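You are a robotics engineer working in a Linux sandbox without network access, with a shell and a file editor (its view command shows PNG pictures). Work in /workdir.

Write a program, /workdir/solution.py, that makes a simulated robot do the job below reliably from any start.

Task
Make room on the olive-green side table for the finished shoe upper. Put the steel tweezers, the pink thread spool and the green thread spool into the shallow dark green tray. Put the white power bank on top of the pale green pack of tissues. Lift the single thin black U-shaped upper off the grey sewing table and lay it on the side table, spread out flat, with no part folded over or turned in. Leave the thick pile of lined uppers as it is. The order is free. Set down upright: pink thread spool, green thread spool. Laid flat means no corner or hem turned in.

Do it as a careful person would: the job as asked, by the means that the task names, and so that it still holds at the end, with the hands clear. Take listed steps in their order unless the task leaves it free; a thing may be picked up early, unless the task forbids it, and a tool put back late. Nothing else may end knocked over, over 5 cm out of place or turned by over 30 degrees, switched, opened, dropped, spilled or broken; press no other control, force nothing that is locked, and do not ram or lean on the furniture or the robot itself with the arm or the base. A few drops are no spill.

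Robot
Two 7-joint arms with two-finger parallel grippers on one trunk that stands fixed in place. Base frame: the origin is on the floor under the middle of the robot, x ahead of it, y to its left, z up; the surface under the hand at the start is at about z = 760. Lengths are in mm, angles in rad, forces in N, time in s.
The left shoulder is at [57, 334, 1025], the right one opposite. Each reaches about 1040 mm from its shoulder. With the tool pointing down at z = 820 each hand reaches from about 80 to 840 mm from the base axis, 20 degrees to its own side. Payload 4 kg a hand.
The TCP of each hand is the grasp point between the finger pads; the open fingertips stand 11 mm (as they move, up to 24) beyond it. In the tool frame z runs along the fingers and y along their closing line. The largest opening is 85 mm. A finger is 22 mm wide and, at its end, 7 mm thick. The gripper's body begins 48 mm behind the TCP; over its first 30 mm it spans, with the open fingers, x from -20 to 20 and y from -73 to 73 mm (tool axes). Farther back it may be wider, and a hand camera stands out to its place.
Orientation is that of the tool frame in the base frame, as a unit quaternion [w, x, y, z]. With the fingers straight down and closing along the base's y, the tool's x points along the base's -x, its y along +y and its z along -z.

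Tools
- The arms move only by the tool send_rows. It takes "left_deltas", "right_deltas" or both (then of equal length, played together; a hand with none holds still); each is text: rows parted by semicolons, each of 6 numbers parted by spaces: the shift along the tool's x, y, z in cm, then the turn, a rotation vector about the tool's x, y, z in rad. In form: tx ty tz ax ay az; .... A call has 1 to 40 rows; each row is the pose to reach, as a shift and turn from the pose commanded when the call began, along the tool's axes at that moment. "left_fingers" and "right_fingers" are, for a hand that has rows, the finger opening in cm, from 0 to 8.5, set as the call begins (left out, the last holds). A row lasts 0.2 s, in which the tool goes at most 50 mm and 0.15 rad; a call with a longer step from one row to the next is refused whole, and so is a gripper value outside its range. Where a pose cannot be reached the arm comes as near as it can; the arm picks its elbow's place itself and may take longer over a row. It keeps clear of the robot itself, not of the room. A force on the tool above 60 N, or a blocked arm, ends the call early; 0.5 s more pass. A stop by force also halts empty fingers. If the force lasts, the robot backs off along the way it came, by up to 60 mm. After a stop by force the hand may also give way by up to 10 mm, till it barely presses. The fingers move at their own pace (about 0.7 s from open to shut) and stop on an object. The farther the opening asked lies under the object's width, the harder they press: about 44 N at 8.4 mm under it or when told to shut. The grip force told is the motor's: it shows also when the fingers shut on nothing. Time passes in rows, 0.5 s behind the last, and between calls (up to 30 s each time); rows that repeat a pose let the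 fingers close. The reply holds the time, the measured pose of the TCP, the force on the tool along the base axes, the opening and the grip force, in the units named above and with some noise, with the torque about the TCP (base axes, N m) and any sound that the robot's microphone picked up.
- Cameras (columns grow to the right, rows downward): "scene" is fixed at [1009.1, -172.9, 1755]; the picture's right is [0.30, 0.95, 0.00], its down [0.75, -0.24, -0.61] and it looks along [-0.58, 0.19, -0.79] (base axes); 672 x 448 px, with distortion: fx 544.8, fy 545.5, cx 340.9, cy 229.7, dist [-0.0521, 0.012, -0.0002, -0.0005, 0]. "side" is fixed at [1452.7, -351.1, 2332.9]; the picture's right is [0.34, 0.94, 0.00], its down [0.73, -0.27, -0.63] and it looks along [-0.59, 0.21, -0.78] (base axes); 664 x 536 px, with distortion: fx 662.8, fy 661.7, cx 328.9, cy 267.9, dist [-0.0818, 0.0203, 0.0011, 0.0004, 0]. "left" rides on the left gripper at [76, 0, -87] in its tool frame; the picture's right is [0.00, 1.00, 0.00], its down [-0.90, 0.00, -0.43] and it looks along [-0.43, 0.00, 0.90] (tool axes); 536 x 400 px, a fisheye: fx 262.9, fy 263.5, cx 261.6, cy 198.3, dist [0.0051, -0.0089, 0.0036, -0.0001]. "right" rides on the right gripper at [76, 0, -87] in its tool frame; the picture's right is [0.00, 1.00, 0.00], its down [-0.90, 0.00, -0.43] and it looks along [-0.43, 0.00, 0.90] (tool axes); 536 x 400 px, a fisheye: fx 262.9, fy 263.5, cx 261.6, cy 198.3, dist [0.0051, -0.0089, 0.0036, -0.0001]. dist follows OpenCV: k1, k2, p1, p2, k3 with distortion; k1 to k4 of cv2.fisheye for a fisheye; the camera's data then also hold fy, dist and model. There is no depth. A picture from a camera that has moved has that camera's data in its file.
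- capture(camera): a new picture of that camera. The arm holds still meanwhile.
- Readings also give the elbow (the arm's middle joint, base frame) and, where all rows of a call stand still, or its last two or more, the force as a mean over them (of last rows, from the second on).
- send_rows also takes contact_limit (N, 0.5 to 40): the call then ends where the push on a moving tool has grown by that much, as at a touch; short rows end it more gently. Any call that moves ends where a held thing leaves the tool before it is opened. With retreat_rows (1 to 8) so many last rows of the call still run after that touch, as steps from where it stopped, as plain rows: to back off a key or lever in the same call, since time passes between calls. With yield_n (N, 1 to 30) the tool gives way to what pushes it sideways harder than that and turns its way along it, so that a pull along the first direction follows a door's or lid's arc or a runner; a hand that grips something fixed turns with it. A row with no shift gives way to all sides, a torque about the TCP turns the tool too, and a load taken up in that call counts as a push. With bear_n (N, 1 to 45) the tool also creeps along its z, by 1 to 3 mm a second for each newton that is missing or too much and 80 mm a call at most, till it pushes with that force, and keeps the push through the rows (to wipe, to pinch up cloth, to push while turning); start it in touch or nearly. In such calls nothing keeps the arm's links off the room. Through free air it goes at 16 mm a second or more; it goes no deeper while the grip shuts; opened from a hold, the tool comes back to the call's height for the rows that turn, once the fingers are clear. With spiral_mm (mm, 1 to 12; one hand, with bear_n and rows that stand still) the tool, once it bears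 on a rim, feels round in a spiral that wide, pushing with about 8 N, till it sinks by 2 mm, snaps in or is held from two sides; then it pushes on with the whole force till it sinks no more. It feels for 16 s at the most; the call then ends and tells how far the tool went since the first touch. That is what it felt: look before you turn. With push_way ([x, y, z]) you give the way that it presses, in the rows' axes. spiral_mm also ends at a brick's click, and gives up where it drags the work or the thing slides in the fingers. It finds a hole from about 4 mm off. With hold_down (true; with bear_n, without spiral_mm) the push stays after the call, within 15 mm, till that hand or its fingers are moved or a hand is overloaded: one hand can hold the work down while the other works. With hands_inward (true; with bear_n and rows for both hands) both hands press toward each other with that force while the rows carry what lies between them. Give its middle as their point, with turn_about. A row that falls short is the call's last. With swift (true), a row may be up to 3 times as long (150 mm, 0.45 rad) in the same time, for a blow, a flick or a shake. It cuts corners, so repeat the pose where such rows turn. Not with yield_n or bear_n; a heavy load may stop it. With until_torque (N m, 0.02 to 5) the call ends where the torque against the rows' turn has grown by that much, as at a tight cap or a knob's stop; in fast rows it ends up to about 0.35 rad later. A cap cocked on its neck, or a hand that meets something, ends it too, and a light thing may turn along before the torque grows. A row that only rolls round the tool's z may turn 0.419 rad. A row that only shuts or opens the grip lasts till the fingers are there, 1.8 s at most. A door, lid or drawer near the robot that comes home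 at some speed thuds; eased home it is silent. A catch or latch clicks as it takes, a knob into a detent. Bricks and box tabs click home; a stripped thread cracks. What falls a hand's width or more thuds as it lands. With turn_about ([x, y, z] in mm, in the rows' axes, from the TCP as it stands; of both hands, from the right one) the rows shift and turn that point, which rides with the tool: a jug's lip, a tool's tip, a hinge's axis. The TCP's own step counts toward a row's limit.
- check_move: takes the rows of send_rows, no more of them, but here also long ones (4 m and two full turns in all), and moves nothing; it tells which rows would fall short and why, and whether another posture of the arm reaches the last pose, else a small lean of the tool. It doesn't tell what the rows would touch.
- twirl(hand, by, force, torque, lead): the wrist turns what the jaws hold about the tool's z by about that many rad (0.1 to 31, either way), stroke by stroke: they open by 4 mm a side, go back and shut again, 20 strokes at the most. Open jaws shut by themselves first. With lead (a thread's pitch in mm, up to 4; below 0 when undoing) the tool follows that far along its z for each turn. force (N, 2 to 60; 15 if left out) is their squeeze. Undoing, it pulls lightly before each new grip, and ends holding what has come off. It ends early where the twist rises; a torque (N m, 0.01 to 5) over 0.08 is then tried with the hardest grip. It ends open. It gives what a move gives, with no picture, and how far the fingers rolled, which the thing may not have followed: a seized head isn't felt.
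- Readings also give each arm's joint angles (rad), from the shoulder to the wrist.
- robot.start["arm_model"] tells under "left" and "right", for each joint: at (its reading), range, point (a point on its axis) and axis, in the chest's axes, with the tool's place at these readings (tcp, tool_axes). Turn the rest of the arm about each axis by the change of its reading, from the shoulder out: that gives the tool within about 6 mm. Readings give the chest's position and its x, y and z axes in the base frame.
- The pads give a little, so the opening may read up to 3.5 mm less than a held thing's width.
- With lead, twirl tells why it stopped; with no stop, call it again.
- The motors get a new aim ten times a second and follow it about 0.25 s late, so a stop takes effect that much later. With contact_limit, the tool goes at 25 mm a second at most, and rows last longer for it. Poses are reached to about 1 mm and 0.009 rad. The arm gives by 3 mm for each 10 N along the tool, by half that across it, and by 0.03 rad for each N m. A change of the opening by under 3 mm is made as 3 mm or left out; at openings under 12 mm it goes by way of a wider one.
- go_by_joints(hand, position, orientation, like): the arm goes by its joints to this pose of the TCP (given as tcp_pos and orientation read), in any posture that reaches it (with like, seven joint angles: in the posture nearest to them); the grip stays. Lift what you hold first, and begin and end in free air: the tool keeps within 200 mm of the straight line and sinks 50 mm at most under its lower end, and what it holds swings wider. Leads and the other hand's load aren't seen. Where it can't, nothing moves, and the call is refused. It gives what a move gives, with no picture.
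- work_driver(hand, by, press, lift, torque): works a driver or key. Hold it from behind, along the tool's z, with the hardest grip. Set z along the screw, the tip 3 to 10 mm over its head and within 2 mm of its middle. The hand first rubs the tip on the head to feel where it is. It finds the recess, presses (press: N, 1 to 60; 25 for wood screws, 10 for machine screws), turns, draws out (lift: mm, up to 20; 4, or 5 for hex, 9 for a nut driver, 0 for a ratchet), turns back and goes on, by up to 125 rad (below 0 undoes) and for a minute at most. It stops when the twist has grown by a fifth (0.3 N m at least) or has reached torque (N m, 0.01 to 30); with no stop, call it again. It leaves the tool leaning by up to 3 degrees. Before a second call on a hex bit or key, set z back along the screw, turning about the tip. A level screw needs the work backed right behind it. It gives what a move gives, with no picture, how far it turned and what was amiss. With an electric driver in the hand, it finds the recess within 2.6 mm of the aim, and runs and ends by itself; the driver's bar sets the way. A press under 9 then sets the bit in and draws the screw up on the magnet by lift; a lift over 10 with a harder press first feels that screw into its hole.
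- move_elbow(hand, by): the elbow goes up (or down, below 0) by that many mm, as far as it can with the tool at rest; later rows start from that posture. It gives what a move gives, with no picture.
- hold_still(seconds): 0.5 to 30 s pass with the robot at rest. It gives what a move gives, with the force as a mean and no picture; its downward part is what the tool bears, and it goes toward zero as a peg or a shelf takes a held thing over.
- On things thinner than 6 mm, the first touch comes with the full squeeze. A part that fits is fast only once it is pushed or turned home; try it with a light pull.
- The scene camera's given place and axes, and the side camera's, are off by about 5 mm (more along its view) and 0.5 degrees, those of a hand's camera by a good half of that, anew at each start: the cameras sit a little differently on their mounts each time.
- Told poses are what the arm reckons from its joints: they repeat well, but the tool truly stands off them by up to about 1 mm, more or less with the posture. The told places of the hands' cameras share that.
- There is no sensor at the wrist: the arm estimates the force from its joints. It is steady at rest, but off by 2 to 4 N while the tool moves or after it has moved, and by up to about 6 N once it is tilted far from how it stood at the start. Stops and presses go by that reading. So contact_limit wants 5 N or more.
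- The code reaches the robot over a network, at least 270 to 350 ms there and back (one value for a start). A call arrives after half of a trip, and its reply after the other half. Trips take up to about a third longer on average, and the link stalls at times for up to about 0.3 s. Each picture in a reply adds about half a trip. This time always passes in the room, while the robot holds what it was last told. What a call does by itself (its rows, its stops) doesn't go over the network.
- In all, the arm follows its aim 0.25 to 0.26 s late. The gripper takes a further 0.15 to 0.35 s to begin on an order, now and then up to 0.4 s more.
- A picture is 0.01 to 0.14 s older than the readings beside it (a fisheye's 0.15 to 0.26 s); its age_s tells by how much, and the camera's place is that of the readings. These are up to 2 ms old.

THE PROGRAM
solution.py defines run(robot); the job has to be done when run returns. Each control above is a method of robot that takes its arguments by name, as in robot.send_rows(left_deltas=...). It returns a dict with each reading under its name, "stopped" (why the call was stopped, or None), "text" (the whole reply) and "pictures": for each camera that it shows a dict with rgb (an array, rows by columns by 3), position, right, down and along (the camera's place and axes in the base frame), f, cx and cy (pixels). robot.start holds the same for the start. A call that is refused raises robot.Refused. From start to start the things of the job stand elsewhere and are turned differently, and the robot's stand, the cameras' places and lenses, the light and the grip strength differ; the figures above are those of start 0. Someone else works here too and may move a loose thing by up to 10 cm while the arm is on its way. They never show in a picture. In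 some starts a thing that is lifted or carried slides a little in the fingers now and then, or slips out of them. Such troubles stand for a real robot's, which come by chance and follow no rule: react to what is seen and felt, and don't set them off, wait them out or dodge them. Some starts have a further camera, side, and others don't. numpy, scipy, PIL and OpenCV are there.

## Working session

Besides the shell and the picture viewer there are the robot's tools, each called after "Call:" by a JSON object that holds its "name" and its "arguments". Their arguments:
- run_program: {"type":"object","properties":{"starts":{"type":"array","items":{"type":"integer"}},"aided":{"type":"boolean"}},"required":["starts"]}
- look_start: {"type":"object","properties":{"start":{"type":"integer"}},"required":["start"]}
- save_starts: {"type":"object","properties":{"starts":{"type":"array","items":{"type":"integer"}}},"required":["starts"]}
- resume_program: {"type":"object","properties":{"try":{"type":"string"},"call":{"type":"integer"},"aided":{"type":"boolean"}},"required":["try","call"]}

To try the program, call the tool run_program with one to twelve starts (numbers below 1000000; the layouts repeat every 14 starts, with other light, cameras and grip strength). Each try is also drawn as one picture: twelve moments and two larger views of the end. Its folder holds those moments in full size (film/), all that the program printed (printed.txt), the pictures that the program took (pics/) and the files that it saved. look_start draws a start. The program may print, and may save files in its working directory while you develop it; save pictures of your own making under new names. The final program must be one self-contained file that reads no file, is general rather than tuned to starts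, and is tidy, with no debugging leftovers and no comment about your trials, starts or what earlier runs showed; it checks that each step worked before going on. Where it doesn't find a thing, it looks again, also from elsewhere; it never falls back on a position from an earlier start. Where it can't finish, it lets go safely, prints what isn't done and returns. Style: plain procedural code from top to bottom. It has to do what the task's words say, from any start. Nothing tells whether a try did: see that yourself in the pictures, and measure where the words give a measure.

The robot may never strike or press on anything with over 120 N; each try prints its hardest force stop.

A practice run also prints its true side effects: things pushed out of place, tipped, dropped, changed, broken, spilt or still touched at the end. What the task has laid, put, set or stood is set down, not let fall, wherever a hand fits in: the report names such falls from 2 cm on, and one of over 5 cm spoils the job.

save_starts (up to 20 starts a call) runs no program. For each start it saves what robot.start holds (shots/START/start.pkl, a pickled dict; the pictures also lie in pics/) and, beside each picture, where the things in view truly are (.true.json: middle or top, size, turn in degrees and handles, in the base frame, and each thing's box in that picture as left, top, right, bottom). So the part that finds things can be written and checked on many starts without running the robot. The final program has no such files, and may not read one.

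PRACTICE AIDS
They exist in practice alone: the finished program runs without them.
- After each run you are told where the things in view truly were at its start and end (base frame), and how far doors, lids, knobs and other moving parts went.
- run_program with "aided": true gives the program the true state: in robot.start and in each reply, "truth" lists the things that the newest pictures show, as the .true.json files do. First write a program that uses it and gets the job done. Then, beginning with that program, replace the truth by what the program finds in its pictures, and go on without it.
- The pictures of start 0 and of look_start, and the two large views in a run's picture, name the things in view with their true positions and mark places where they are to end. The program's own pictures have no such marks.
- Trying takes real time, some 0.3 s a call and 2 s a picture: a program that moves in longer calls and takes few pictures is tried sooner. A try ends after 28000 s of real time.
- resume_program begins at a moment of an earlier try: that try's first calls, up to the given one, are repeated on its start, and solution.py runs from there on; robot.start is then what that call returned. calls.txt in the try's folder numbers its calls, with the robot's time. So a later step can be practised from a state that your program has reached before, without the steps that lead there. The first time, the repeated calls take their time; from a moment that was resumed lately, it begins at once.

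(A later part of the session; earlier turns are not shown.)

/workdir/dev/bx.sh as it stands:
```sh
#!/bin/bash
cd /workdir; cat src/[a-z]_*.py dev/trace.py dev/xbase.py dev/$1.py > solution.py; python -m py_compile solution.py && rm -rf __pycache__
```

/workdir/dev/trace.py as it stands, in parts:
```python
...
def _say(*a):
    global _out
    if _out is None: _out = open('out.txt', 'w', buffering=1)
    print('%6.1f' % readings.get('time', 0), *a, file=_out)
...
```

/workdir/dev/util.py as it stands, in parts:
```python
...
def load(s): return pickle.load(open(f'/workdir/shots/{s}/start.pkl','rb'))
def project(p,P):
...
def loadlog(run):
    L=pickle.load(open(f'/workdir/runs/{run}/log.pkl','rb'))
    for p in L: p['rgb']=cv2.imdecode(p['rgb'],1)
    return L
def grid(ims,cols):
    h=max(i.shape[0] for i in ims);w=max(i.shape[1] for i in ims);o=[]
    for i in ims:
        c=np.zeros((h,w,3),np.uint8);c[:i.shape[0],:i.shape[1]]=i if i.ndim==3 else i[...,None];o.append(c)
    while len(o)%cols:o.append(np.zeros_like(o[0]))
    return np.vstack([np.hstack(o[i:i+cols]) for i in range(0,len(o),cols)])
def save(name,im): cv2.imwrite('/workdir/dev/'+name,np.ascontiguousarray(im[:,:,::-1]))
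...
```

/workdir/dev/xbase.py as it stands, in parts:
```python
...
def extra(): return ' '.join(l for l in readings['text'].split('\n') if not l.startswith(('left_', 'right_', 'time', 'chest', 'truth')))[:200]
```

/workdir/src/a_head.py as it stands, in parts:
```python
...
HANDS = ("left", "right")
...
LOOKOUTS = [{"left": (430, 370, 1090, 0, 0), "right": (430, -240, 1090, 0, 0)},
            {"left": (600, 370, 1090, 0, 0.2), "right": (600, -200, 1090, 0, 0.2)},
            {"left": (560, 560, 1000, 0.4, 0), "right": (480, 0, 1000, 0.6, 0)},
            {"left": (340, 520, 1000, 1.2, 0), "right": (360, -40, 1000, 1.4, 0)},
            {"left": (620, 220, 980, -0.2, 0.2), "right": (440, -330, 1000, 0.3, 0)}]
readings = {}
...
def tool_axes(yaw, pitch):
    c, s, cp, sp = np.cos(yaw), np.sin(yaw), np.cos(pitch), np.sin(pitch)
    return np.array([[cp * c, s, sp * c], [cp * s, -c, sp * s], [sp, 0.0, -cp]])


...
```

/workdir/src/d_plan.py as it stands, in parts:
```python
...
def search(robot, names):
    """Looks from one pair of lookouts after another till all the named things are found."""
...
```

```bash
cd /workdir; grep -v "spot" runs/015_start8/out.txt | cut -c1-170 | sed -n 5,48p; echo ======; cat runs/015_start4/out.txt | cut -c1-230 | sed -n 5,100p | grep -v "spot  <tray\|spot  <pack"
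```

```text
  33.8 look#4 left [639 230 890 -0.99 -0.00]
  33.8 approach  tweezers -> (61.8 left [640 232 785 -0.99 0.00] final_drop)
  41.6 lower  left 785.2 779.2 -> True | z 783.6 w 35.5 F [0.8, -0.3, 0.3]
  47.0 !! send left err 1 [640 232 843 -0.99 0.00] w 0.0 stopped in row 6 (left hand): the held thing left the tool; the commanded pose is now the measured one | 
  47.0 take  left tweezers [640 232 785 -0.99 0.00] -> False | z 842.9 w 0.0 F [1.3, -0.7, -2.8]
  53.3 look#5 left [640 231 890 -0.99 0.00]
  56.3 look#6 left [642 229 890 -0.96 0.00]
  56.3 approach  tweezers -> (62.0 left [642 229 785 -0.96 0.00] final_drop)
  64.0 lower  left 785.2 779.2 -> True | z 783.5 w 36.0 F [1.4, -0.3, 2.6]
  69.1 take  left tweezers [642 229 785 -0.96 0.00] -> True | z 843.8 w 9.2 F [0.6, -0.9, -3.6]
  73.2 look#7 left [408 -99 843 -0.56 -0.00]
  75.7 carry  left tweezers [642 229 785 -0.96 0.00] final_drop -> [409 -100 787 -0.60 0.00] | z 842.9 w 8.8 F [1.8, 0.3, -0.8]
  79.9 lower  left 787.2 775.2 -> True | z 788.8 w 8.8 F [0.3, 1.3, 0.9]
  86.7 look#8 left [408 -99 890 -0.60 -0.00]
  91.9 look#9 left [454 260 890 -0.45 0.00]
  91.9 approach  pink spool -> (63.6 left [456 260 797 -0.44 0.00] final_drop)
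  97.9 lower  left 787.9 796.9 -> False | z 796.0 w 60.4 F [1.0, 1.1, -0.5]
 101.8 take  left pink spool [456 260 797 -0.44 0.00] -> True | z 854.8 w 27.1 F [0.5, 0.2, -3.7]
 105.3 look#10 left [402 -49 855 -0.84 0.00]
 107.8 carry  left pink spool [456 260 797 -0.44 0.00] final_drop -> [401 -49 799 -0.84 0.00] | z 855.4 w 27.1 F [0.8, 0.5, -1.1]
 111.9 lower  left 798.9 786.9 -> True | z 800.6 w 27.1 F [1.4, 0.2, 1.8]
 118.1 look#11 left [402 -49 890 -0.83 0.00]
 123.0 look#12 left [677 368 890 -0.73 0.00]
 123.0 approach  green spool -> (63.2 left [677 369 797 -0.72 0.00] final_drop)
 128.6 lower  left 787.9 796.9 -> False | z 797.3 w 60.4 F [1.1, -1.3, 1.2]
 131.0 take  left green spool [677 369 797 -0.72 0.00] -> False | z 797.1 w 0.0 F [1.9, 0.6, -0.9]
 137.5 look#13 left [678 368 890 -0.73 -0.00]
 140.0 look#14 left [735 329 890 -0.53 -0.00]
 140.0 approach  green spool -> (60.4 left [737 330 797 -0.53 0.00] final_drop)
 145.4 lower  left 787.9 796.9 -> False | z 796.5 w 60.0 F [0.5, -0.8, 0.9]
 149.4 take  left green spool [737 330 797 -0.53 0.00] -> True | z 855.9 w 27.1 F [1.7, -0.3, -4.6]
 154.0 look#15 left [459 -85 854 -0.81 0.00]
 156.5 carry  left green spool [737 330 797 -0.53 0.00] final_drop -> [461 -87 799 -0.81 0.00] | z 854.6 w 27.1 F [0.9, -0.2, -0.3]
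 160.7 lower  left 798.9 786.9 -> True | z 800.9 w 27.1 F [2.6, -0.2, 1.0]
 166.7 look#16 left [461 -87 890 -0.80 0.00]
 178.9 look#17 right [365 300 890 0.30 0.20]
 178.9 approach  power bank -> (46.9 right [366 300 784 0.29 0.20] final_drop)
 184.8 lower  right 774.8 783.8 -> False | z 783.9 w 85.2 F [1.7, -0.9, 0.9]
 189.3 take  right power bank [366 300 784 0.29 0.20] -> True | z 842.1 w 62.4 F [0.5, -1.3, -2.3]
 196.7 look#18 right [483 -456 842 0.41 0.20]
 199.1 carry  right power bank [366 300 784 0.29 0.20] final_drop -> [485 -455 808 0.42 0.20] | z 841.7 w 61.9 F [0.9, -1.0, -1.7]
 201.9 lower  right 807.8 773.8 -> True | z 812.9 w 61.9 F [0.6, -1.6, -0.9]
 207.4 look#19 right [486 -455 890 0.42 0.20]
 216.2 look#20 left [403 -97 889 -0.63 -0.00]
======
  11.1   spot  <shoe u 676,-165 yaw 20 s0.94 v1.00> err +2 +1 open 1.0 top 762.0
  11.1   spot  <tweeze 439,443 yaw 90 s0.88 v1.00> err +1 +4
  11.1   spot  <pink s 518,182 yaw 0 s0.95 v1.00> err +0 -2
  11.1   spot  <green  495,341 yaw 0 s0.95 v1.00> err +2 -2
  11.1   spot  <power  434,174 yaw -1 s0.84 v1.00> err +2 +2
  34.3 look#4 right [517 182 890 0.06 0.00]
  34.3   spot  <pink s 518,184 yaw 0 s1.00 v1.00> err +0 +0
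  34.3   spot  <power  443,172 yaw 0 s0.86 v0.71> err +11 +1
  34.3 approach  pink spool -> (57.1 right [518 184 797 0.06 0.00] final_drop)
  40.2 lower  right 787.9 796.9 -> False | z 796.6 w 60.5 F [0.6, 0.1, 1.1]
  44.3 take  right pink spool [518 184 797 0.06 0.00] -> True | z 855.4 w 27.2 F [0.9, -0.5, -1.0]
  49.1 look#5 right [420 -289 854 0.12 -0.00]
  51.7 carry  right pink spool [518 184 797 0.06 0.00] final_drop -> [422 -290 799 0.12 0.00] | z 854.0 w 27.2 F [1.3, 0.4, -0.4]
  55.7 lower  right 798.9 786.9 -> True | z 800.9 w 27.2 F [0.8, -0.2, 0.5]
  61.7 look#6 right [422 -290 890 0.12 -0.00]
  61.7   spot  <pink s 421,-290 yaw 0 s1.00 v1.00> err -0 -1
  67.0 look#7 right [444 172 890 -0.00 0.00]
  67.0   spot  <power  434,171 yaw -1 s0.78 v1.00> err +2 +0
  67.0 approach  power bank -> (54.2 right [434 171 782 -0.02 0.00] final_drop)
  72.7 lower  right 773.0 782.0 -> False | z 781.5 w 85.3 F [-0.5, -0.8, -0.3]
  77.0 take  right power bank [434 171 782 -0.02 0.00] -> True | z 840.7 w 61.9 F [-0.1, -0.1, -2.1]
  83.8 look#8 right [489 -506 840 0.25 0.00]
  86.5 look#9 right [495 -517 900 0.38 0.00]
  88.9 look#10 right [488 -506 900 0.24 0.00]
  91.8 carry  right power bank [434 171 782 -0.02 0.00] final_drop -> [493 -514 806 0.30 0.00] | z 839.7 w 61.9 F [1.7, -0.1, -1.9]
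  94.9 lower  right 806.0 772.0 -> True | z 806.3 w 61.9 F [0.1, -0.5, -1.4]
 100.7 look#11 right [494 -513 890 0.30 -0.00]
 100.7   spot  <power  493,-515 yaw 18 hi s0.80 v1.00> err +2 +0
 107.2 look#12 left [492 342 890 0.02 0.20]
 107.2   spot  <green  494,344 yaw 0 s1.00 v1.00> err +1 +0
 107.2 approach  green spool -> (49.9 left [494 344 799 0.02 0.20] final_drop)
 113.1 lower  left 789.6 798.6 -> False | z 798.9 w 60.5 F [-0.3, -0.2, 1.1]
 117.1 take  left green spool [494 344 799 0.02 0.20] -> True | z 857.3 w 27.2 F [1.8, 1.5, -1.6]
 121.0 !! send left err 270 [393 -257 857 -0.98 0.20] w 27.2 None | left hand out of reach, approached as far as the arm can: row 13 (row 13: joint 1 at its end (1 is at the shoulder); short by 10.0 mm and 0.017 rad) left joints a
 121.0 carry  left green spool [494 344 799 0.02 0.20] final_drop -> None | z 857.9 w 27.2 F [-0.8, 0.2, 0.7]
 122.5 !! send left err 59 [440 10 789 -0.54 0.20] w 27.2 None | left hand out of reach, approached as far as the arm can: row 3 (row 3: joint 1 at its end (1 is at the shoulder); short by 5.0 mm and 0.0 rad) left joints allow a t
 122.5 lower  left 798.6 788.6 -> False | z 847.5 w 27.2 F [0.3, -1.3, 1.5]
 127.8 look#13 left [441 11 890 -0.53 0.21]
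 127.8   spot  <green  465,-26 yaw 120 LYING s1.00 v1.00> err +1 -0 tilt 90
 132.0 look#14 left [439 443 890 -1.57 0.00]
 132.0   spot  <tweeze 439,440 yaw 89 s0.87 v1.00> err +1 +0
 132.0 approach  tweezers -> (40.5 left [439 440 785 -1.59 0.00] final_drop)
 139.2 lower  left 785.2 779.2 -> False | z 782.9 w 36.0 F [-1.3, 2.7, 7.7]
 143.8 take  left tweezers [439 440 785 -1.59 0.00] -> True | z 841.7 w 8.8 F [1.3, 2.6, -2.6]
 147.7 !! send left err 215 [379 -175 843 -2.11 -0.00] w 8.8 None | left hand out of reach, approached as far as the arm can: row 15 (row 15: joint 1 at its end (1 is at the shoulder); short by 10.0 mm and 0.017 rad) left joints a
 147.7 carry  left tweezers [439 440 785 -1.59 0.00] final_drop -> None | z 842.8 w 8.8 F [0.0, 0.2, 0.1]
 149.4 !! send left err 53 [401 40 775 -1.93 0.00] w 8.8 None | left hand out of reach, approached as far as the arm can: row 4 (row 4: joint 1 at its end (1 is at the shoulder); short by 6.0 mm and 0.0 rad) left joints allow a tu
 149.4 lower  left 785.2 775.2 -> False | z 828.3 w 8.8 F [-0.2, 1.1, 1.3]
 155.9 look#15 left [403 41 890 -1.92 0.00]
 155.9   spot  <tweeze 405,39 yaw 69 s0.92 v1.00> err +0 -0
 166.2 look#16 right [406 38 889 1.20 -0.00]
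 166.2   spot  <tweeze 408,45 yaw 69 s0.85 v1.00> err +3 +6
 166.2 approach  tweezers -> (52.5 right [408 45 785 1.20 0.00] final_drop)
 173.6 lower  right 785.2 779.2 -> True | z 783.3 w 36.0 F [-0.3, -1.8, 1.4]
 178.7 take  right tweezers [408 45 785 1.20 0.00] -> True | z 843.7 w 9.2 F [0.3, 0.0, -0.6]
 182.3 look#17 right [368 -293 842 0.93 0.00]
 184.9 carry  right tweezers [408 45 785 1.20 0.00] final_drop -> [367 -291 787 0.92 0.00] | z 842.6 w 8.8 F [0.8, -0.9, -0.1]
 189.1 lower  right 787.2 775.2 -> True | z 788.7 w 8.8 F [0.6, -0.9, 0.4]
 195.7 look#18 right [367 -291 890 0.92 -0.00]
 195.7   spot  <tweeze 364,-295 yaw 53 s0.92 v1.00> err -0 +1
 200.8 look#19 right [464 -22 890 2.14 -0.55]
 200.8   spot  <green  466,-29 yaw 123 LYING s1.00 v1.00> err +2 -3 tilt 90
 200.8 approach  green spool -> (48.5 right [463 -24 789 2.14 -0.55] standing_drop)
 206.5 lower  right 780.2 789.2 -> False | z 789.4 w 60.5 F [0.1, -0.2, 1.2]
 210.4 take  right green spool [463 -24 789 2.14 -0.55] -> True | z 847.4 w 27.5 F [0.0, 0.8, 0.5]
 214.5 carry  right green spool [463 -24 789 2.14 -0.55] standing_drop -> [388 126 788 1.87 1.02] | z 847.4 w 27.5 F [3.2, -1.7, 0.3]
 219.6 lower  right 788.0 779.2 -> True | z 783.0 w 27.5 F [2.9, -1.7, 0.9]
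 226.8 look#20 right [388 126 890 1.87 -0.00]
 226.8   spot NONE green spool <green  384,142 yaw 0 s0.60 v1.00> true [383.0, 141.0, 781.0] tilt 180
 230.9 look#21 right [389 126 940 0.66 0.00]
 230.9   spot NONE green spool <green  386,142 yaw 0 s0.60 v1.00> true [383.0, 141.0, 781.0] tilt 180
 235.1 look#22 left [430 370 1090 -0.00 0.00]
 235.1 look#23 right [430 -240 1090 0.00 -0.00]
 238.5 look#24 left [600 370 1090 -0.00 0.20]
 238.5 look#25 right [600 -200 1089 -0.00 0.20]
 238.5   spot  <green  386,134 yaw 107 LYING s0.94 v1.00> err +2 -7 tilt 180
 238.5 search  (green spool) -> None
 250.0 !! send left err 48 [387 128 890 -1.28 -0.55] w 84.7 None | left hand out of reach, approached as far as the arm can: row 13 (row 13: joint 1 at its end (1 is at the shoulder); short by 17.0 mm and 0.07 rad) left joints all
 250.0 look#26 left [414 158 915 -1.12 -0.45]
 250.0   spot NONE green spool <green  386,139 yaw 0 s0.60 v1.00> true [383.0, 141.0, 781.0] tilt 180
 254.3 look#27 left [414 159 940 0.08 -0.00]
 254.3   spot NONE green spool <green  386,142 yaw 0 s0.60 v1.00> true [383.0, 141.0, 781.0] tilt 180
 254.3 lose green spool -> None
 254.3 approach  green spool -> None
 257.7 look#28 left [430 370 1090 0.00 -0.00]
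 257.7 look#29 right [430 -240 1090 0.00 -0.00]
```

```bash
cd /workdir/dev; python - <<'E'
import util as U, numpy as np, cv2, pickle
L=U.loadlog('015_start4'); ims=[]
for i,P in ((13,(465,-26,774)),(19,(465,-26,774)),(20,(383,141,790)),(12,(493,343,790)),(24,(383,141,790)),(25,(383,141,790))):
    u,v=U.project(L[i],np.array(P,float)).astype(int); im=cv2.copyMakeBorder(L[i]['rgb'],60,60,60,60,0)[v:v+120,u:u+120]; ims.append(cv2.resize(im,None,fx=3,fy=3,interpolation=cv2.INTER_CUBIC))
L=U.loadlog('009_start1')
for p in L:
    t=[t for t in p['truth'] or [] if t['name']=='thread spool' and t['tilt']>45]
    if t and len(ims)<8:
        u,v=U.project(p,np.array(t[0]['centre'],float)).astype(int); im=cv2.copyMakeBorder(p['rgb'],60,60,60,60,0)[v:v+120,u:u+120]; ims.append(cv2.resize(im,None,fx=3,fy=3,interpolation=cv2.INTER_CUBIC)); print(t[0])
U.save('m.png',U.grid(ims,4))
for s in (0,4,8,1):
    st=U.load(s)
    print(s,st['left_joint angles'],st['right_joint angles'])
st=U.load(4)
for h in ('left','right'):
    m=st['arm_model'][h]; print(h,m.keys() if isinstance(m,dict) else '')
    print(m)
E
grep -n "joint 1" ../runs/015_start4/out.txt | head -2 | cut -c1-600; sed -n 50,62p ../runs/015_start4/calls.txt
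```

```text
{'name': 'thread spool', 'centre': [291.0, 255.0, 774.0], 'size': [28.0, 28.0, 43.0], 'yaw': -39.0, 'tilt': 90, 'foot_top_z': [759.0, 789.0]}
{'name': 'thread spool', 'centre': [291.0, 255.0, 774.0], 'size': [28.0, 28.0, 43.0], 'yaw': -39.0, 'tilt': 90, 'foot_top_z': [759.0, 789.0]}
0 [-0.597, 0.764, -1.312, 1.449, 0.737, 1.482, 2.438] [0.25, 0.438, -0.485, 1.419, 0.206, 1.333, 2.398]
4 [2.299, -0.789, 1.377, 1.611, 0.777, 1.679, 2.248] [0.051, 0.386, -0.654, 1.459, 0.236, 1.375, 2.426]
8 [0.209, 0.419, 0.592, 1.447, -0.234, 1.347, -2.749] [0.293, 0.396, -0.394, 1.367, 0.15, 1.408, 2.459]
1 [0.525, 0.41, 0.986, 1.37, -0.34, 1.538, -2.709] [0.033, 0.372, -0.661, 1.447, 0.229, 1.401, 2.442]
left dict_keys(['at', 'range', 'point', 'axis', 'slides', 'tcp', 'tool_axes'])
{'at': [2.29842, -0.78976, 1.37672, 1.61111, 0.77702, 1.67953, 2.24764], 'range': [[-3.05433, 3.05433], [-2.19911, 2.19911], [-3.05433, 3.05433], [0.03491, 2.53073], [-3.05433, 3.05433], [-2.04204, 2.04204], [-3.05433, 3.05433]], 'point': [[60.0, 330.0, -128.4], [64.0, 326.4, 0.0], [168.1, 433.8, 148.1], [263.7, 542.9, 300.7], [389.7, 378.9, 327.7], [455.5, 296.7, 339.2], [455.4, 296.7, 171.7]], 'axis': [[0.0, 0.0, -1.0], [0.7468, -0.6651, 0.0], [0.4723, 0.5304, 0.704], [0.6034, 0.3877, -0.6969], [0.623, -0.7747, 0.1084], [0.7793, 0.6267, 0.0002], [0.0001, 0.0002, -1.0]], 'slides': [False, False, False, False, False, False, False], 'tcp': [455.4, 296.7, 29.7], 'tool_axes': [[-1.0, -0.0004, -0.0001], [-0.0004, 1.0, 0.0002], [0.0001, 0.0002, -1.0]]}
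right dict_keys(['at', 'range', 'point', 'axis', 'slides', 'tcp', 'tool_axes'])
{'at': [0.05149, 0.38519, -0.6552, 1.45892, 0.23527, 1.37567, 2.42601], 'range': [[-3.05433, 3.05433], [-2.19911, 2.19911], [-3.05433, 3.05433], [0.03491, 2.53073], [-3.05433, 3.05433], [-2.04204, 2.04204], [-3.05433, 3.05433]], 'point': [[60.0, -330.0, -128.4], [60.3, -335.4, 0.0], [139.6, -337.7, 195.0], [214.6, -328.7, 391.4], [365.0, -189.6, 352.7], [443.3, -121.2, 332.3], [443.3, -120.9, 164.8]], 'axis': [[0.0, 0.0, 1.0], [-0.0514, 0.9987, 0.0], [-0.3753, -0.0193, -0.9267], [-0.6047, 0.7629, 0.2289], [-0.7401, -0.6444, 0.1926], [-0.6566, 0.7542, 0.0003], [-0.0008, -0.0011, 1.0]], 'slides': [False, False, False, False, False, False, False], 'tcp': [443.5, -120.7, 22.8], 'tool_axes': [[-1.0, -0.0007, -0.0008], [-0.0007, 1.0, 0.0011], [0.0008, 0.0011, -1.0]]}
46: 121.0 !! send left err 270 [393 -257 857 -0.98 0.20] w 27.2 None | left hand out of reach, approached as far as the arm can: row 13 (row 13: joint 1 at its end (1 is at the shoulder); short by 10.0 mm and 0.017 rad) left joints allow a turn about the tool's z of: [4.189, -1.745]
48: 122.5 !! send left err 59 [440 10 789 -0.54 0.20] w 27.2 None | left hand out of reach, approached as far as the arm can: row 3 (row 3: joint 1 at its end (1 is at the shoulder); short by 5.0 mm and 0.0 rad) left joints allow a turn about the tool's z of: [4.189, -1.745]
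50 122.5 s send_rows
51 124.3 s send_rows
52 126.2 s send_rows
53 127.8 s send_rows
54 128.2 s capture
55 132.0 s send_rows
56 132.3 s capture
57 134.9 s send_rows
58 139.2 s send_rows
59 141.5 s send_rows
60 143.8 s send_rows
61 147.7 s send_rows
62 149.4 s send_rows
```

View /workdir/dev/m.png

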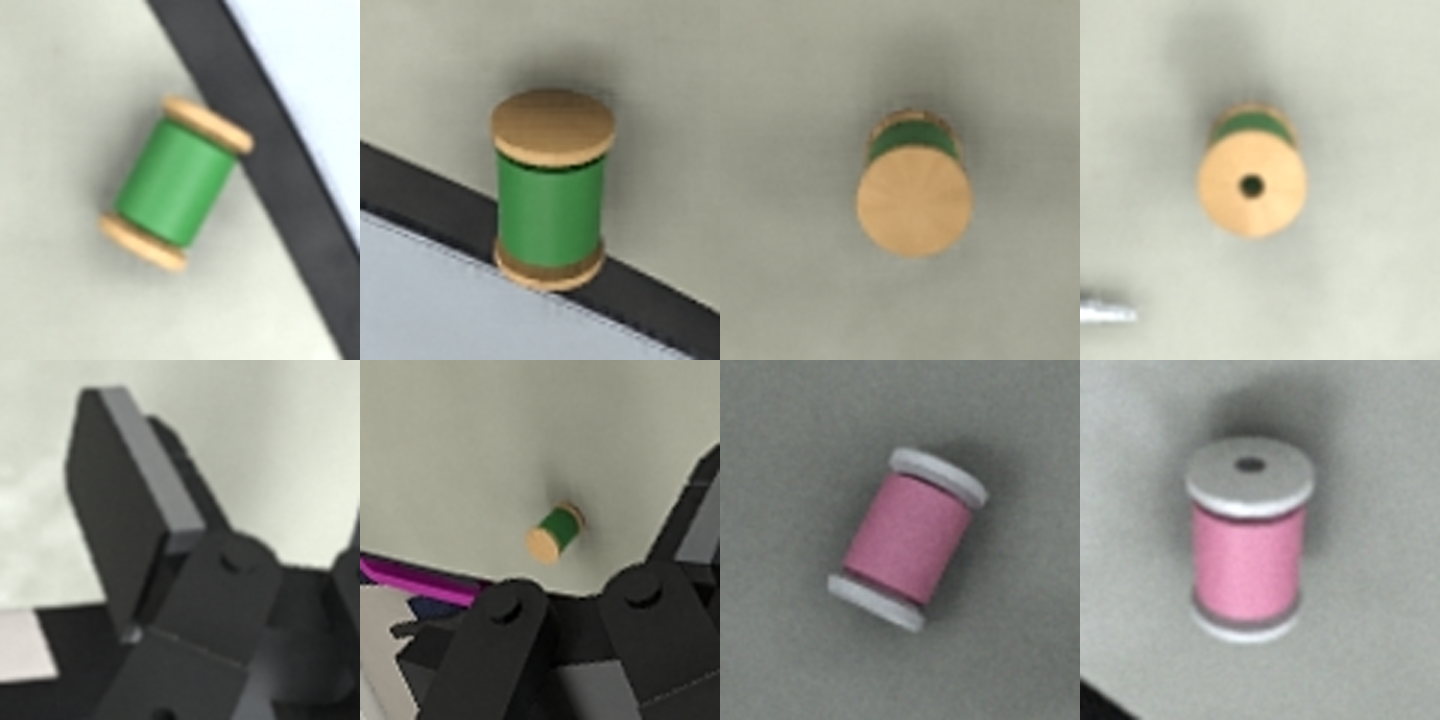

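```bash
cd /workdir/dev; python - <<'E'
import util as U, numpy as np
np.set_printoptions(precision=2,suppress=True,linewidth=200)
seen=set()
for s in range(60):
    st=U.load(s); k=tuple(np.round(st['left_joint angles'],1))+tuple(np.round(st['right_joint angles'],1))
    if s<14 or k not in seen: print(s,np.array(st['left_joint angles']),np.array(st['right_joint angles']),np.round(st['left_tcp_pos']),np.round(st['right_tcp_pos']))
    seen.add(k)
E
grep -n "the other arm" ../runs/015_start1/out.txt | head -1 | cut -c1-600
```

```text
0 [-0.6   0.76 -1.31  1.45  0.74  1.48  2.44] [ 0.25  0.44 -0.48  1.42  0.21  1.33  2.4 ] [ 528.  293. 1000.] [ 453.  -81. 1025.]
1 [ 0.53  0.41  0.99  1.37 -0.34  1.54 -2.71] [ 0.03  0.37 -0.66  1.45  0.23  1.4   2.44] [ 502.  376. 1086.] [ 442. -127. 1058.]
2 [-0.01  0.56  0.77  1.33 -0.38  1.4  -2.38] [ 0.81  0.34  0.02  1.28 -0.01  1.51  2.34] [ 515.  548. 1015.] [ 376.   -2. 1093.]
3 [-0.08  0.54  0.66  1.39 -0.33  1.32 -2.39] [ 0.84  0.35  0.04  1.34 -0.02  1.45  2.35] [506. 557. 994.] [ 376.    3. 1072.]
4 [ 2.3  -0.79  1.38  1.61  0.78  1.68  2.25] [ 0.05  0.39 -0.65  1.46  0.24  1.38  2.43] [ 456.  297. 1055.] [ 443. -120. 1048.]
5 [-0.8   0.41 -1.27  1.48  0.4   1.54  2.69] [ 0.39  0.41 -0.29  1.32  0.12  1.43  2.47] [ 447.  310. 1096.] [ 454.  -75. 1060.]
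6 [ 0.04  0.6   0.8   1.32 -0.42  1.4  -2.4 ] [ 0.21  0.62 -0.5   1.17  0.29  1.42  2.47] [ 535.  530. 1003.] [ 536.  -87. 1016.]
7 [ 0.41  0.38  0.81  1.57 -0.28  1.31 -2.71] [ 0.65  0.28 -0.12  1.41  0.03  1.45  2.37] [ 489.  392. 1020.] [ 374.  -41. 1083.]
8 [ 0.21  0.42  0.59  1.45 -0.23  1.35 -2.75] [ 0.29  0.4  -0.39  1.37  0.15  1.41  2.46] [ 517.  412. 1028.] [ 451.  -88. 1055.]
9 [-0.4   0.57 -0.82  1.41  0.41  1.34  2.7 ] [-0.24  0.55 -0.9   1.39  0.43  1.41  2.48] [ 537.  287. 1004.] [ 508. -193. 1029.]
10 [-0.09  0.32  0.6   1.69 -0.19  1.19 -2.4 ] [ 0.8   0.33  0.02  1.37 -0.01  1.45  2.37] [412. 540. 996.] [ 376.  -14. 1075.]
11 [ 0.41  0.3   0.88  1.53 -0.24  1.42 -2.66] [ 0.24  0.36 -0.43  1.31  0.15  1.49  2.48] [ 460.  425. 1065.] [ 448. -104. 1087.]
12 [ 2.06 -0.7   1.33  1.68  0.68  1.64  2.39] [ 0.24  0.35 -0.41  1.3   0.14  1.52  2.5 ] [ 420.  345. 1066.] [ 446. -111. 1098.]
13 [ 0.39  0.36  0.82  1.64 -0.28  1.26 -2.66] [ 0.38  0.39 -0.29  1.23  0.11  1.53  2.48] [ 474.  411. 1008.] [ 453.  -77. 1094.]
14 [-0.67  0.73 -1.24  1.45  0.69  1.44  2.57] [ 0.14  0.36 -0.54  1.38  0.18  1.45  2.47] [530. 334. 996.] [ 445. -116. 1073.]
15 [ 2.41 -0.78  1.41  1.49  0.78  1.74  2.24] [ 0.1   0.6  -0.58  1.28  0.32  1.35  2.47] [ 471.  270. 1078.] [ 530. -118.  999.]
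16 [ 0.12  0.42  0.73  1.53 -0.29  1.3  -2.49] [ 0.72  0.3  -0.06  1.43  0.02  1.41  2.37] [ 481.  493. 1013.] [ 375.  -31. 1066.]
17 [-0.88 -0.09 -0.38  1.82 -0.03  1.4  -2.63] [ 0.83  0.64  0.07  0.98 -0.04  1.53  2.37] [ 306.  449. 1082.] [ 453.   74. 1040.]
18 [-0.44  0.35 -0.83  1.43  0.26  1.47  2.76] [-0.07  0.57 -0.72  1.38  0.37  1.33  2.48] [ 470.  272. 1083.] [ 519. -160. 1000.]
19 [ 0.14  0.25  0.5   1.49 -0.12  1.44 -2.77] [ 0.71  0.34 -0.07  1.54  0.03  1.26  2.35] [ 459.  427. 1079.] [ 375.  -26. 1017.]
20 [-0.77  0.48 -1.29  1.56  0.46  1.45  2.59] [ 0.68  0.3  -0.1   1.44  0.03  1.4   2.36] [ 452.  301. 1057.] [ 375.  -32. 1063.]
21 [ 0.53  0.43  1.05  1.38 -0.37  1.54 -2.65] [ 0.39  0.41 -0.32  1.22  0.13  1.52  2.45] [ 501.  389. 1083.] [ 455.  -66. 1086.]
22 [-0.45  0.29 -0.74  1.44  0.19  1.49  2.85] [ 0.74  0.29 -0.02  1.35  0.01  1.49  2.38] [ 459.  290. 1095.] [ 375.  -30. 1094.]
23 [-0.48  0.69 -1.27  1.54  0.67  1.41  2.3 ] [-0.24  0.57 -0.87  1.48  0.44  1.29  2.47] [494. 226. 995.] [ 508. -196.  990.]
24 [-0.04  0.34  0.65  1.5  -0.21  1.37 -2.44] [0.84 0.41 0.   1.39 0.   1.35 2.3 ] [ 445.  534. 1046.] [ 376.   23. 1033.]
25 [ 0.58  0.39  1.19  1.55 -0.36  1.44 -2.51] [ 0.68  0.33 -0.1   1.57  0.03  1.25  2.36] [ 461.  427. 1059.] [ 374.  -33. 1014.]
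26 [-0.89  0.43 -1.36  1.49  0.42  1.55  2.68] [ 0.21  0.63 -0.49  1.22  0.29  1.36  2.46] [ 438.  322. 1098.] [536. -87. 993.]
27 [-0.04  0.61  0.73  1.28 -0.4   1.4  -2.4 ] [ 0.77  0.29  0.02  1.35 -0.01  1.51  2.39] [ 535.  549. 1002.] [ 375.  -31. 1098.]
28 [-0.86  0.69 -1.67  1.56  0.69  1.64  2.37] [ 0.09  0.32 -0.55  1.39  0.17  1.48  2.51] [ 444.  316. 1068.] [ 439. -136. 1087.]
29 [ 0.62  0.4   1.    1.39 -0.33  1.53 -2.79] [ 0.02  0.61 -0.69  1.31  0.38  1.34  2.44] [ 499.  342. 1087.] [ 528. -126.  994.]
30 [ 0.37  0.56  0.96  1.38 -0.45  1.44 -2.56] [ 0.82  0.35  0.03  1.35 -0.01  1.45  2.35] [ 538.  422. 1025.] [ 376.   -4. 1071.]
31 [-0.07  0.5   0.68  1.4  -0.32  1.35 -2.39] [ 0.91  0.46  0.03  1.16 -0.01  1.52  2.26] [ 494.  554. 1011.] [ 372.   61. 1078.]
32 [-0.68  0.42 -1.18  1.45  0.39  1.52  2.66] [ 0.2   0.62 -0.5   1.24  0.29  1.35  2.46] [ 460.  291. 1088.] [536. -91. 992.]
33 [ 0.48  0.43  0.88  1.49 -0.33  1.38 -2.72] [ 0.4   0.41 -0.3   1.19  0.12  1.56  2.46] [ 506.  375. 1036.] [ 455.  -66. 1098.]
34 [ 2.02 -0.72  1.22  1.62  0.68  1.76  2.39] [ 0.78  0.34 -0.    1.44  0.    1.36  2.35] [ 409.  358. 1100.] [ 376.  -12. 1046.]
35 [ 2.11 -0.83  1.42  1.68  0.82  1.61  2.42] [ 0.8   0.35 -0.    1.28  0.    1.51  2.33] [ 460.  378. 1019.] [ 376.    1. 1091.]
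36 [ 0.19  0.33  0.62  1.59 -0.2   1.28 -2.68] [ 0.77  0.3   0.01  1.39 -0.    1.45  2.38] [ 473.  438. 1021.] [ 375.  -29. 1080.]
37 [ 0.03  0.2  -0.42  1.53  0.08  1.43  2.69] [ 0.26  0.38 -0.41  1.38  0.15  1.41  2.48] [ 418.  192. 1083.] [ 449.  -98. 1059.]
38 [-0.03  0.17  0.5   1.56 -0.08  1.43 -2.61] [ 0.89  0.4   0.07  1.33 -0.03  1.4   2.32] [ 406.  490. 1086.] [ 375.   26. 1050.]
39 [-0.83  0.69 -1.68  1.5   0.69  1.7   2.36] [ 0.13  0.6  -0.57  1.22  0.32  1.41  2.47] [ 447.  309. 1086.] [ 533. -108. 1015.]
40 [ 0.18  0.37  0.63  1.46 -0.22  1.38 -2.68] [ 0.73  0.28 -0.02  1.39  0.01  1.47  2.39] [ 495.  441. 1046.] [ 374.  -37. 1087.]
41 [ 0.47  0.4   0.9   1.57 -0.32  1.32 -2.67] [ 0.63  0.28 -0.14  1.48  0.04  1.38  2.37] [ 490.  391. 1022.] [ 374.  -45. 1062.]
42 [ 0.48  0.42  0.87  1.5  -0.33  1.37 -2.73] [ 0.01  0.56 -0.6   1.38  0.32  1.29  2.52] [ 506.  370. 1032.] [ 522. -151.  990.]
43 [ 0.44  0.47  0.72  1.53 -0.32  1.27 -2.81] [ 0.17  0.61 -0.52  1.22  0.29  1.39  2.48] [524. 345. 993.] [ 534. -101. 1006.]
44 [-0.07  0.54  0.64  1.34 -0.32  1.36 -2.44] [ 0.62  0.29 -0.15  1.51  0.04  1.35  2.36] [ 516.  547. 1007.] [ 373.  -45. 1050.]
45 [-0.09  0.13  0.47  1.61 -0.06  1.43 -2.57] [ 0.84  0.43 -0.01  1.43  0.01  1.28  2.29] [ 380.  503. 1086.] [ 375.   29. 1006.]
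46 [ 0.66  0.58  1.19  1.55 -0.54  1.38 -2.56] [ 0.    0.6  -0.7   1.32  0.38  1.35  2.45] [ 512.  359. 1002.] [ 526. -135. 1000.]
47 [ 2.12 -0.8   1.19  1.61  0.75  1.81  2.29] [ 0.75  0.34 -0.03  1.47  0.01  1.33  2.35] [ 420.  345. 1094.] [ 376.  -19. 1039.]
48 [-0.89  0.56 -1.54  1.52  0.57  1.6   2.51] [ 0.59  0.29 -0.19  1.56  0.06  1.29  2.36] [ 441.  319. 1086.] [ 373.  -49. 1033.]
49 [ 0.58  0.42  1.13  1.4  -0.38  1.56 -2.62] [ 0.83  0.39  0.02  1.43 -0.01  1.32  2.33] [ 490.  391. 1090.] [ 376.   10. 1028.]
50 [-0.83  0.68 -1.61  1.58  0.69  1.58  2.37] [ 0.26  0.38 -0.41  1.4   0.15  1.39  2.47] [ 448.  309. 1054.] [ 449.  -98. 1052.]
51 [-0.35  0.24 -0.54  1.49  0.12  1.45  2.95] [ 0.17  0.4  -0.54  1.4   0.21  1.4   2.42] [ 452.  302. 1086.] [ 449. -100. 1050.]
52 [ 0.21  0.47  0.87  1.49 -0.36  1.35 -2.46] [ 0.78  0.32  0.01  1.36 -0.    1.47  2.37] [ 494.  484. 1018.] [ 376.  -18. 1082.]
53 [ 0.54  0.61  1.1   1.49 -0.54  1.38 -2.55] [ 0.04  0.59 -0.68  1.25  0.36  1.42  2.46] [532. 380. 996.] [ 528. -126. 1024.]
54 [-0.68  0.47 -1.19  1.54  0.43  1.43  2.6 ] [ 0.41  0.49 -0.33  1.4   0.16  1.27  2.39] [ 462.  286. 1052.] [457. -45. 996.]
55 [ 0.44  0.46  1.1   1.36 -0.41  1.56 -2.52] [ 0.36  0.43 -0.35  1.38  0.14  1.36  2.44] [ 498.  435. 1084.] [ 454.  -72. 1033.]
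56 [-0.12  0.32 -0.42  1.46  0.13  1.39  2.84] [ 0.22  0.39 -0.47  1.38  0.18  1.41  2.44] [ 481.  253. 1060.] [ 450.  -96. 1055.]
57 [ 2.22 -0.73  1.33  1.54  0.72  1.76  2.33] [ 0.09  0.39 -0.62  1.46  0.23  1.37  2.42] [ 443.  315. 1096.] [ 445. -115. 1043.]
58 [ 0.17  0.16  0.55  1.58 -0.08  1.42 -2.76] [ 0.73  0.34 -0.06  1.52  0.02  1.28  2.35] [ 421.  433. 1083.] [ 376.  -20. 1023.]
59 [-0.28  0.41  0.54  1.27 -0.21  1.51 -2.34] [ 0.85  0.38  0.02  1.22 -0.01  1.54  2.32] [ 448.  605. 1080.] [ 376.   18. 1097.]
37: 110.7 !! send right err 25 [251 351 890 0.78 0.20] w 85.2 None | right hand out of reach, approached as far as the arm can: row 2 (row 2: the arm would meet the other arm; short by 11.0 mm and 0.017 rad) right joints allow a turn about the tool's z of: [1.047, -4.014]
```

```bash
cd /workdir; cat > dev/ed.py <<'E'
def sub(path, old, new, count=1):
    path='/workdir/src/'+path if not path.startswith('/') else path
    s=open(path).read()
    assert old in s, (path, old)
    open(path,'w').write(s.replace(old,new,count))
def func(path, name, new):
    import re
    path='/workdir/src/'+path
    s=open(path).read()
    m=re.search(r'^def %s\(.*?(?=\n\n\n|\Z)'%name, s, re.S|re.M)
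    assert m, name
    tail=s[m.end():]
    open(path,'w').write(s[:m.start()]+new.strip('\n')+(tail if tail else '\n'))
E
cat > dev/x6.py <<'E'
def run(robot):
    readings.update(robot.start)
    for hand in HANDS:
        pose = LOOKOUTS[0][hand]
        x, y, z, w = Rotation.from_matrix(tool_axes(*pose[3:])).as_quat()
        try:
            readings.update(robot.go_by_joints(hand=hand, position=list(map(float, pose[:3])), orientation=[w, x, y, z], like=[0, 0.3, 0, 1.4, 0, 1.45, 0]))
            _say(hand, robot.start[hand + '_joint angles'], '->', readings[hand + '_joint angles'], readings[hand + '_tcp_pos'], readings['stopped'], extra())
        except robot.Refused as e:
            _say(hand, robot.start[hand + '_joint angles'], 'REFUSED', e)
    r = robot.check_move(left_deltas='0 0 0 0 0 0; 0 -30 0 0 0 0; 0 -60 20 0 0 0; 0 -90 20 0 0 0')
    _say({k: v for k, v in r.items()})
    r = robot.check_move(left_deltas='0 0 0 0 0 0; 0 -10 0 0 0 0')
    _say({k: v for k, v in r.items()})
E
dev/bx.sh x6
```

```text
(no output)
```

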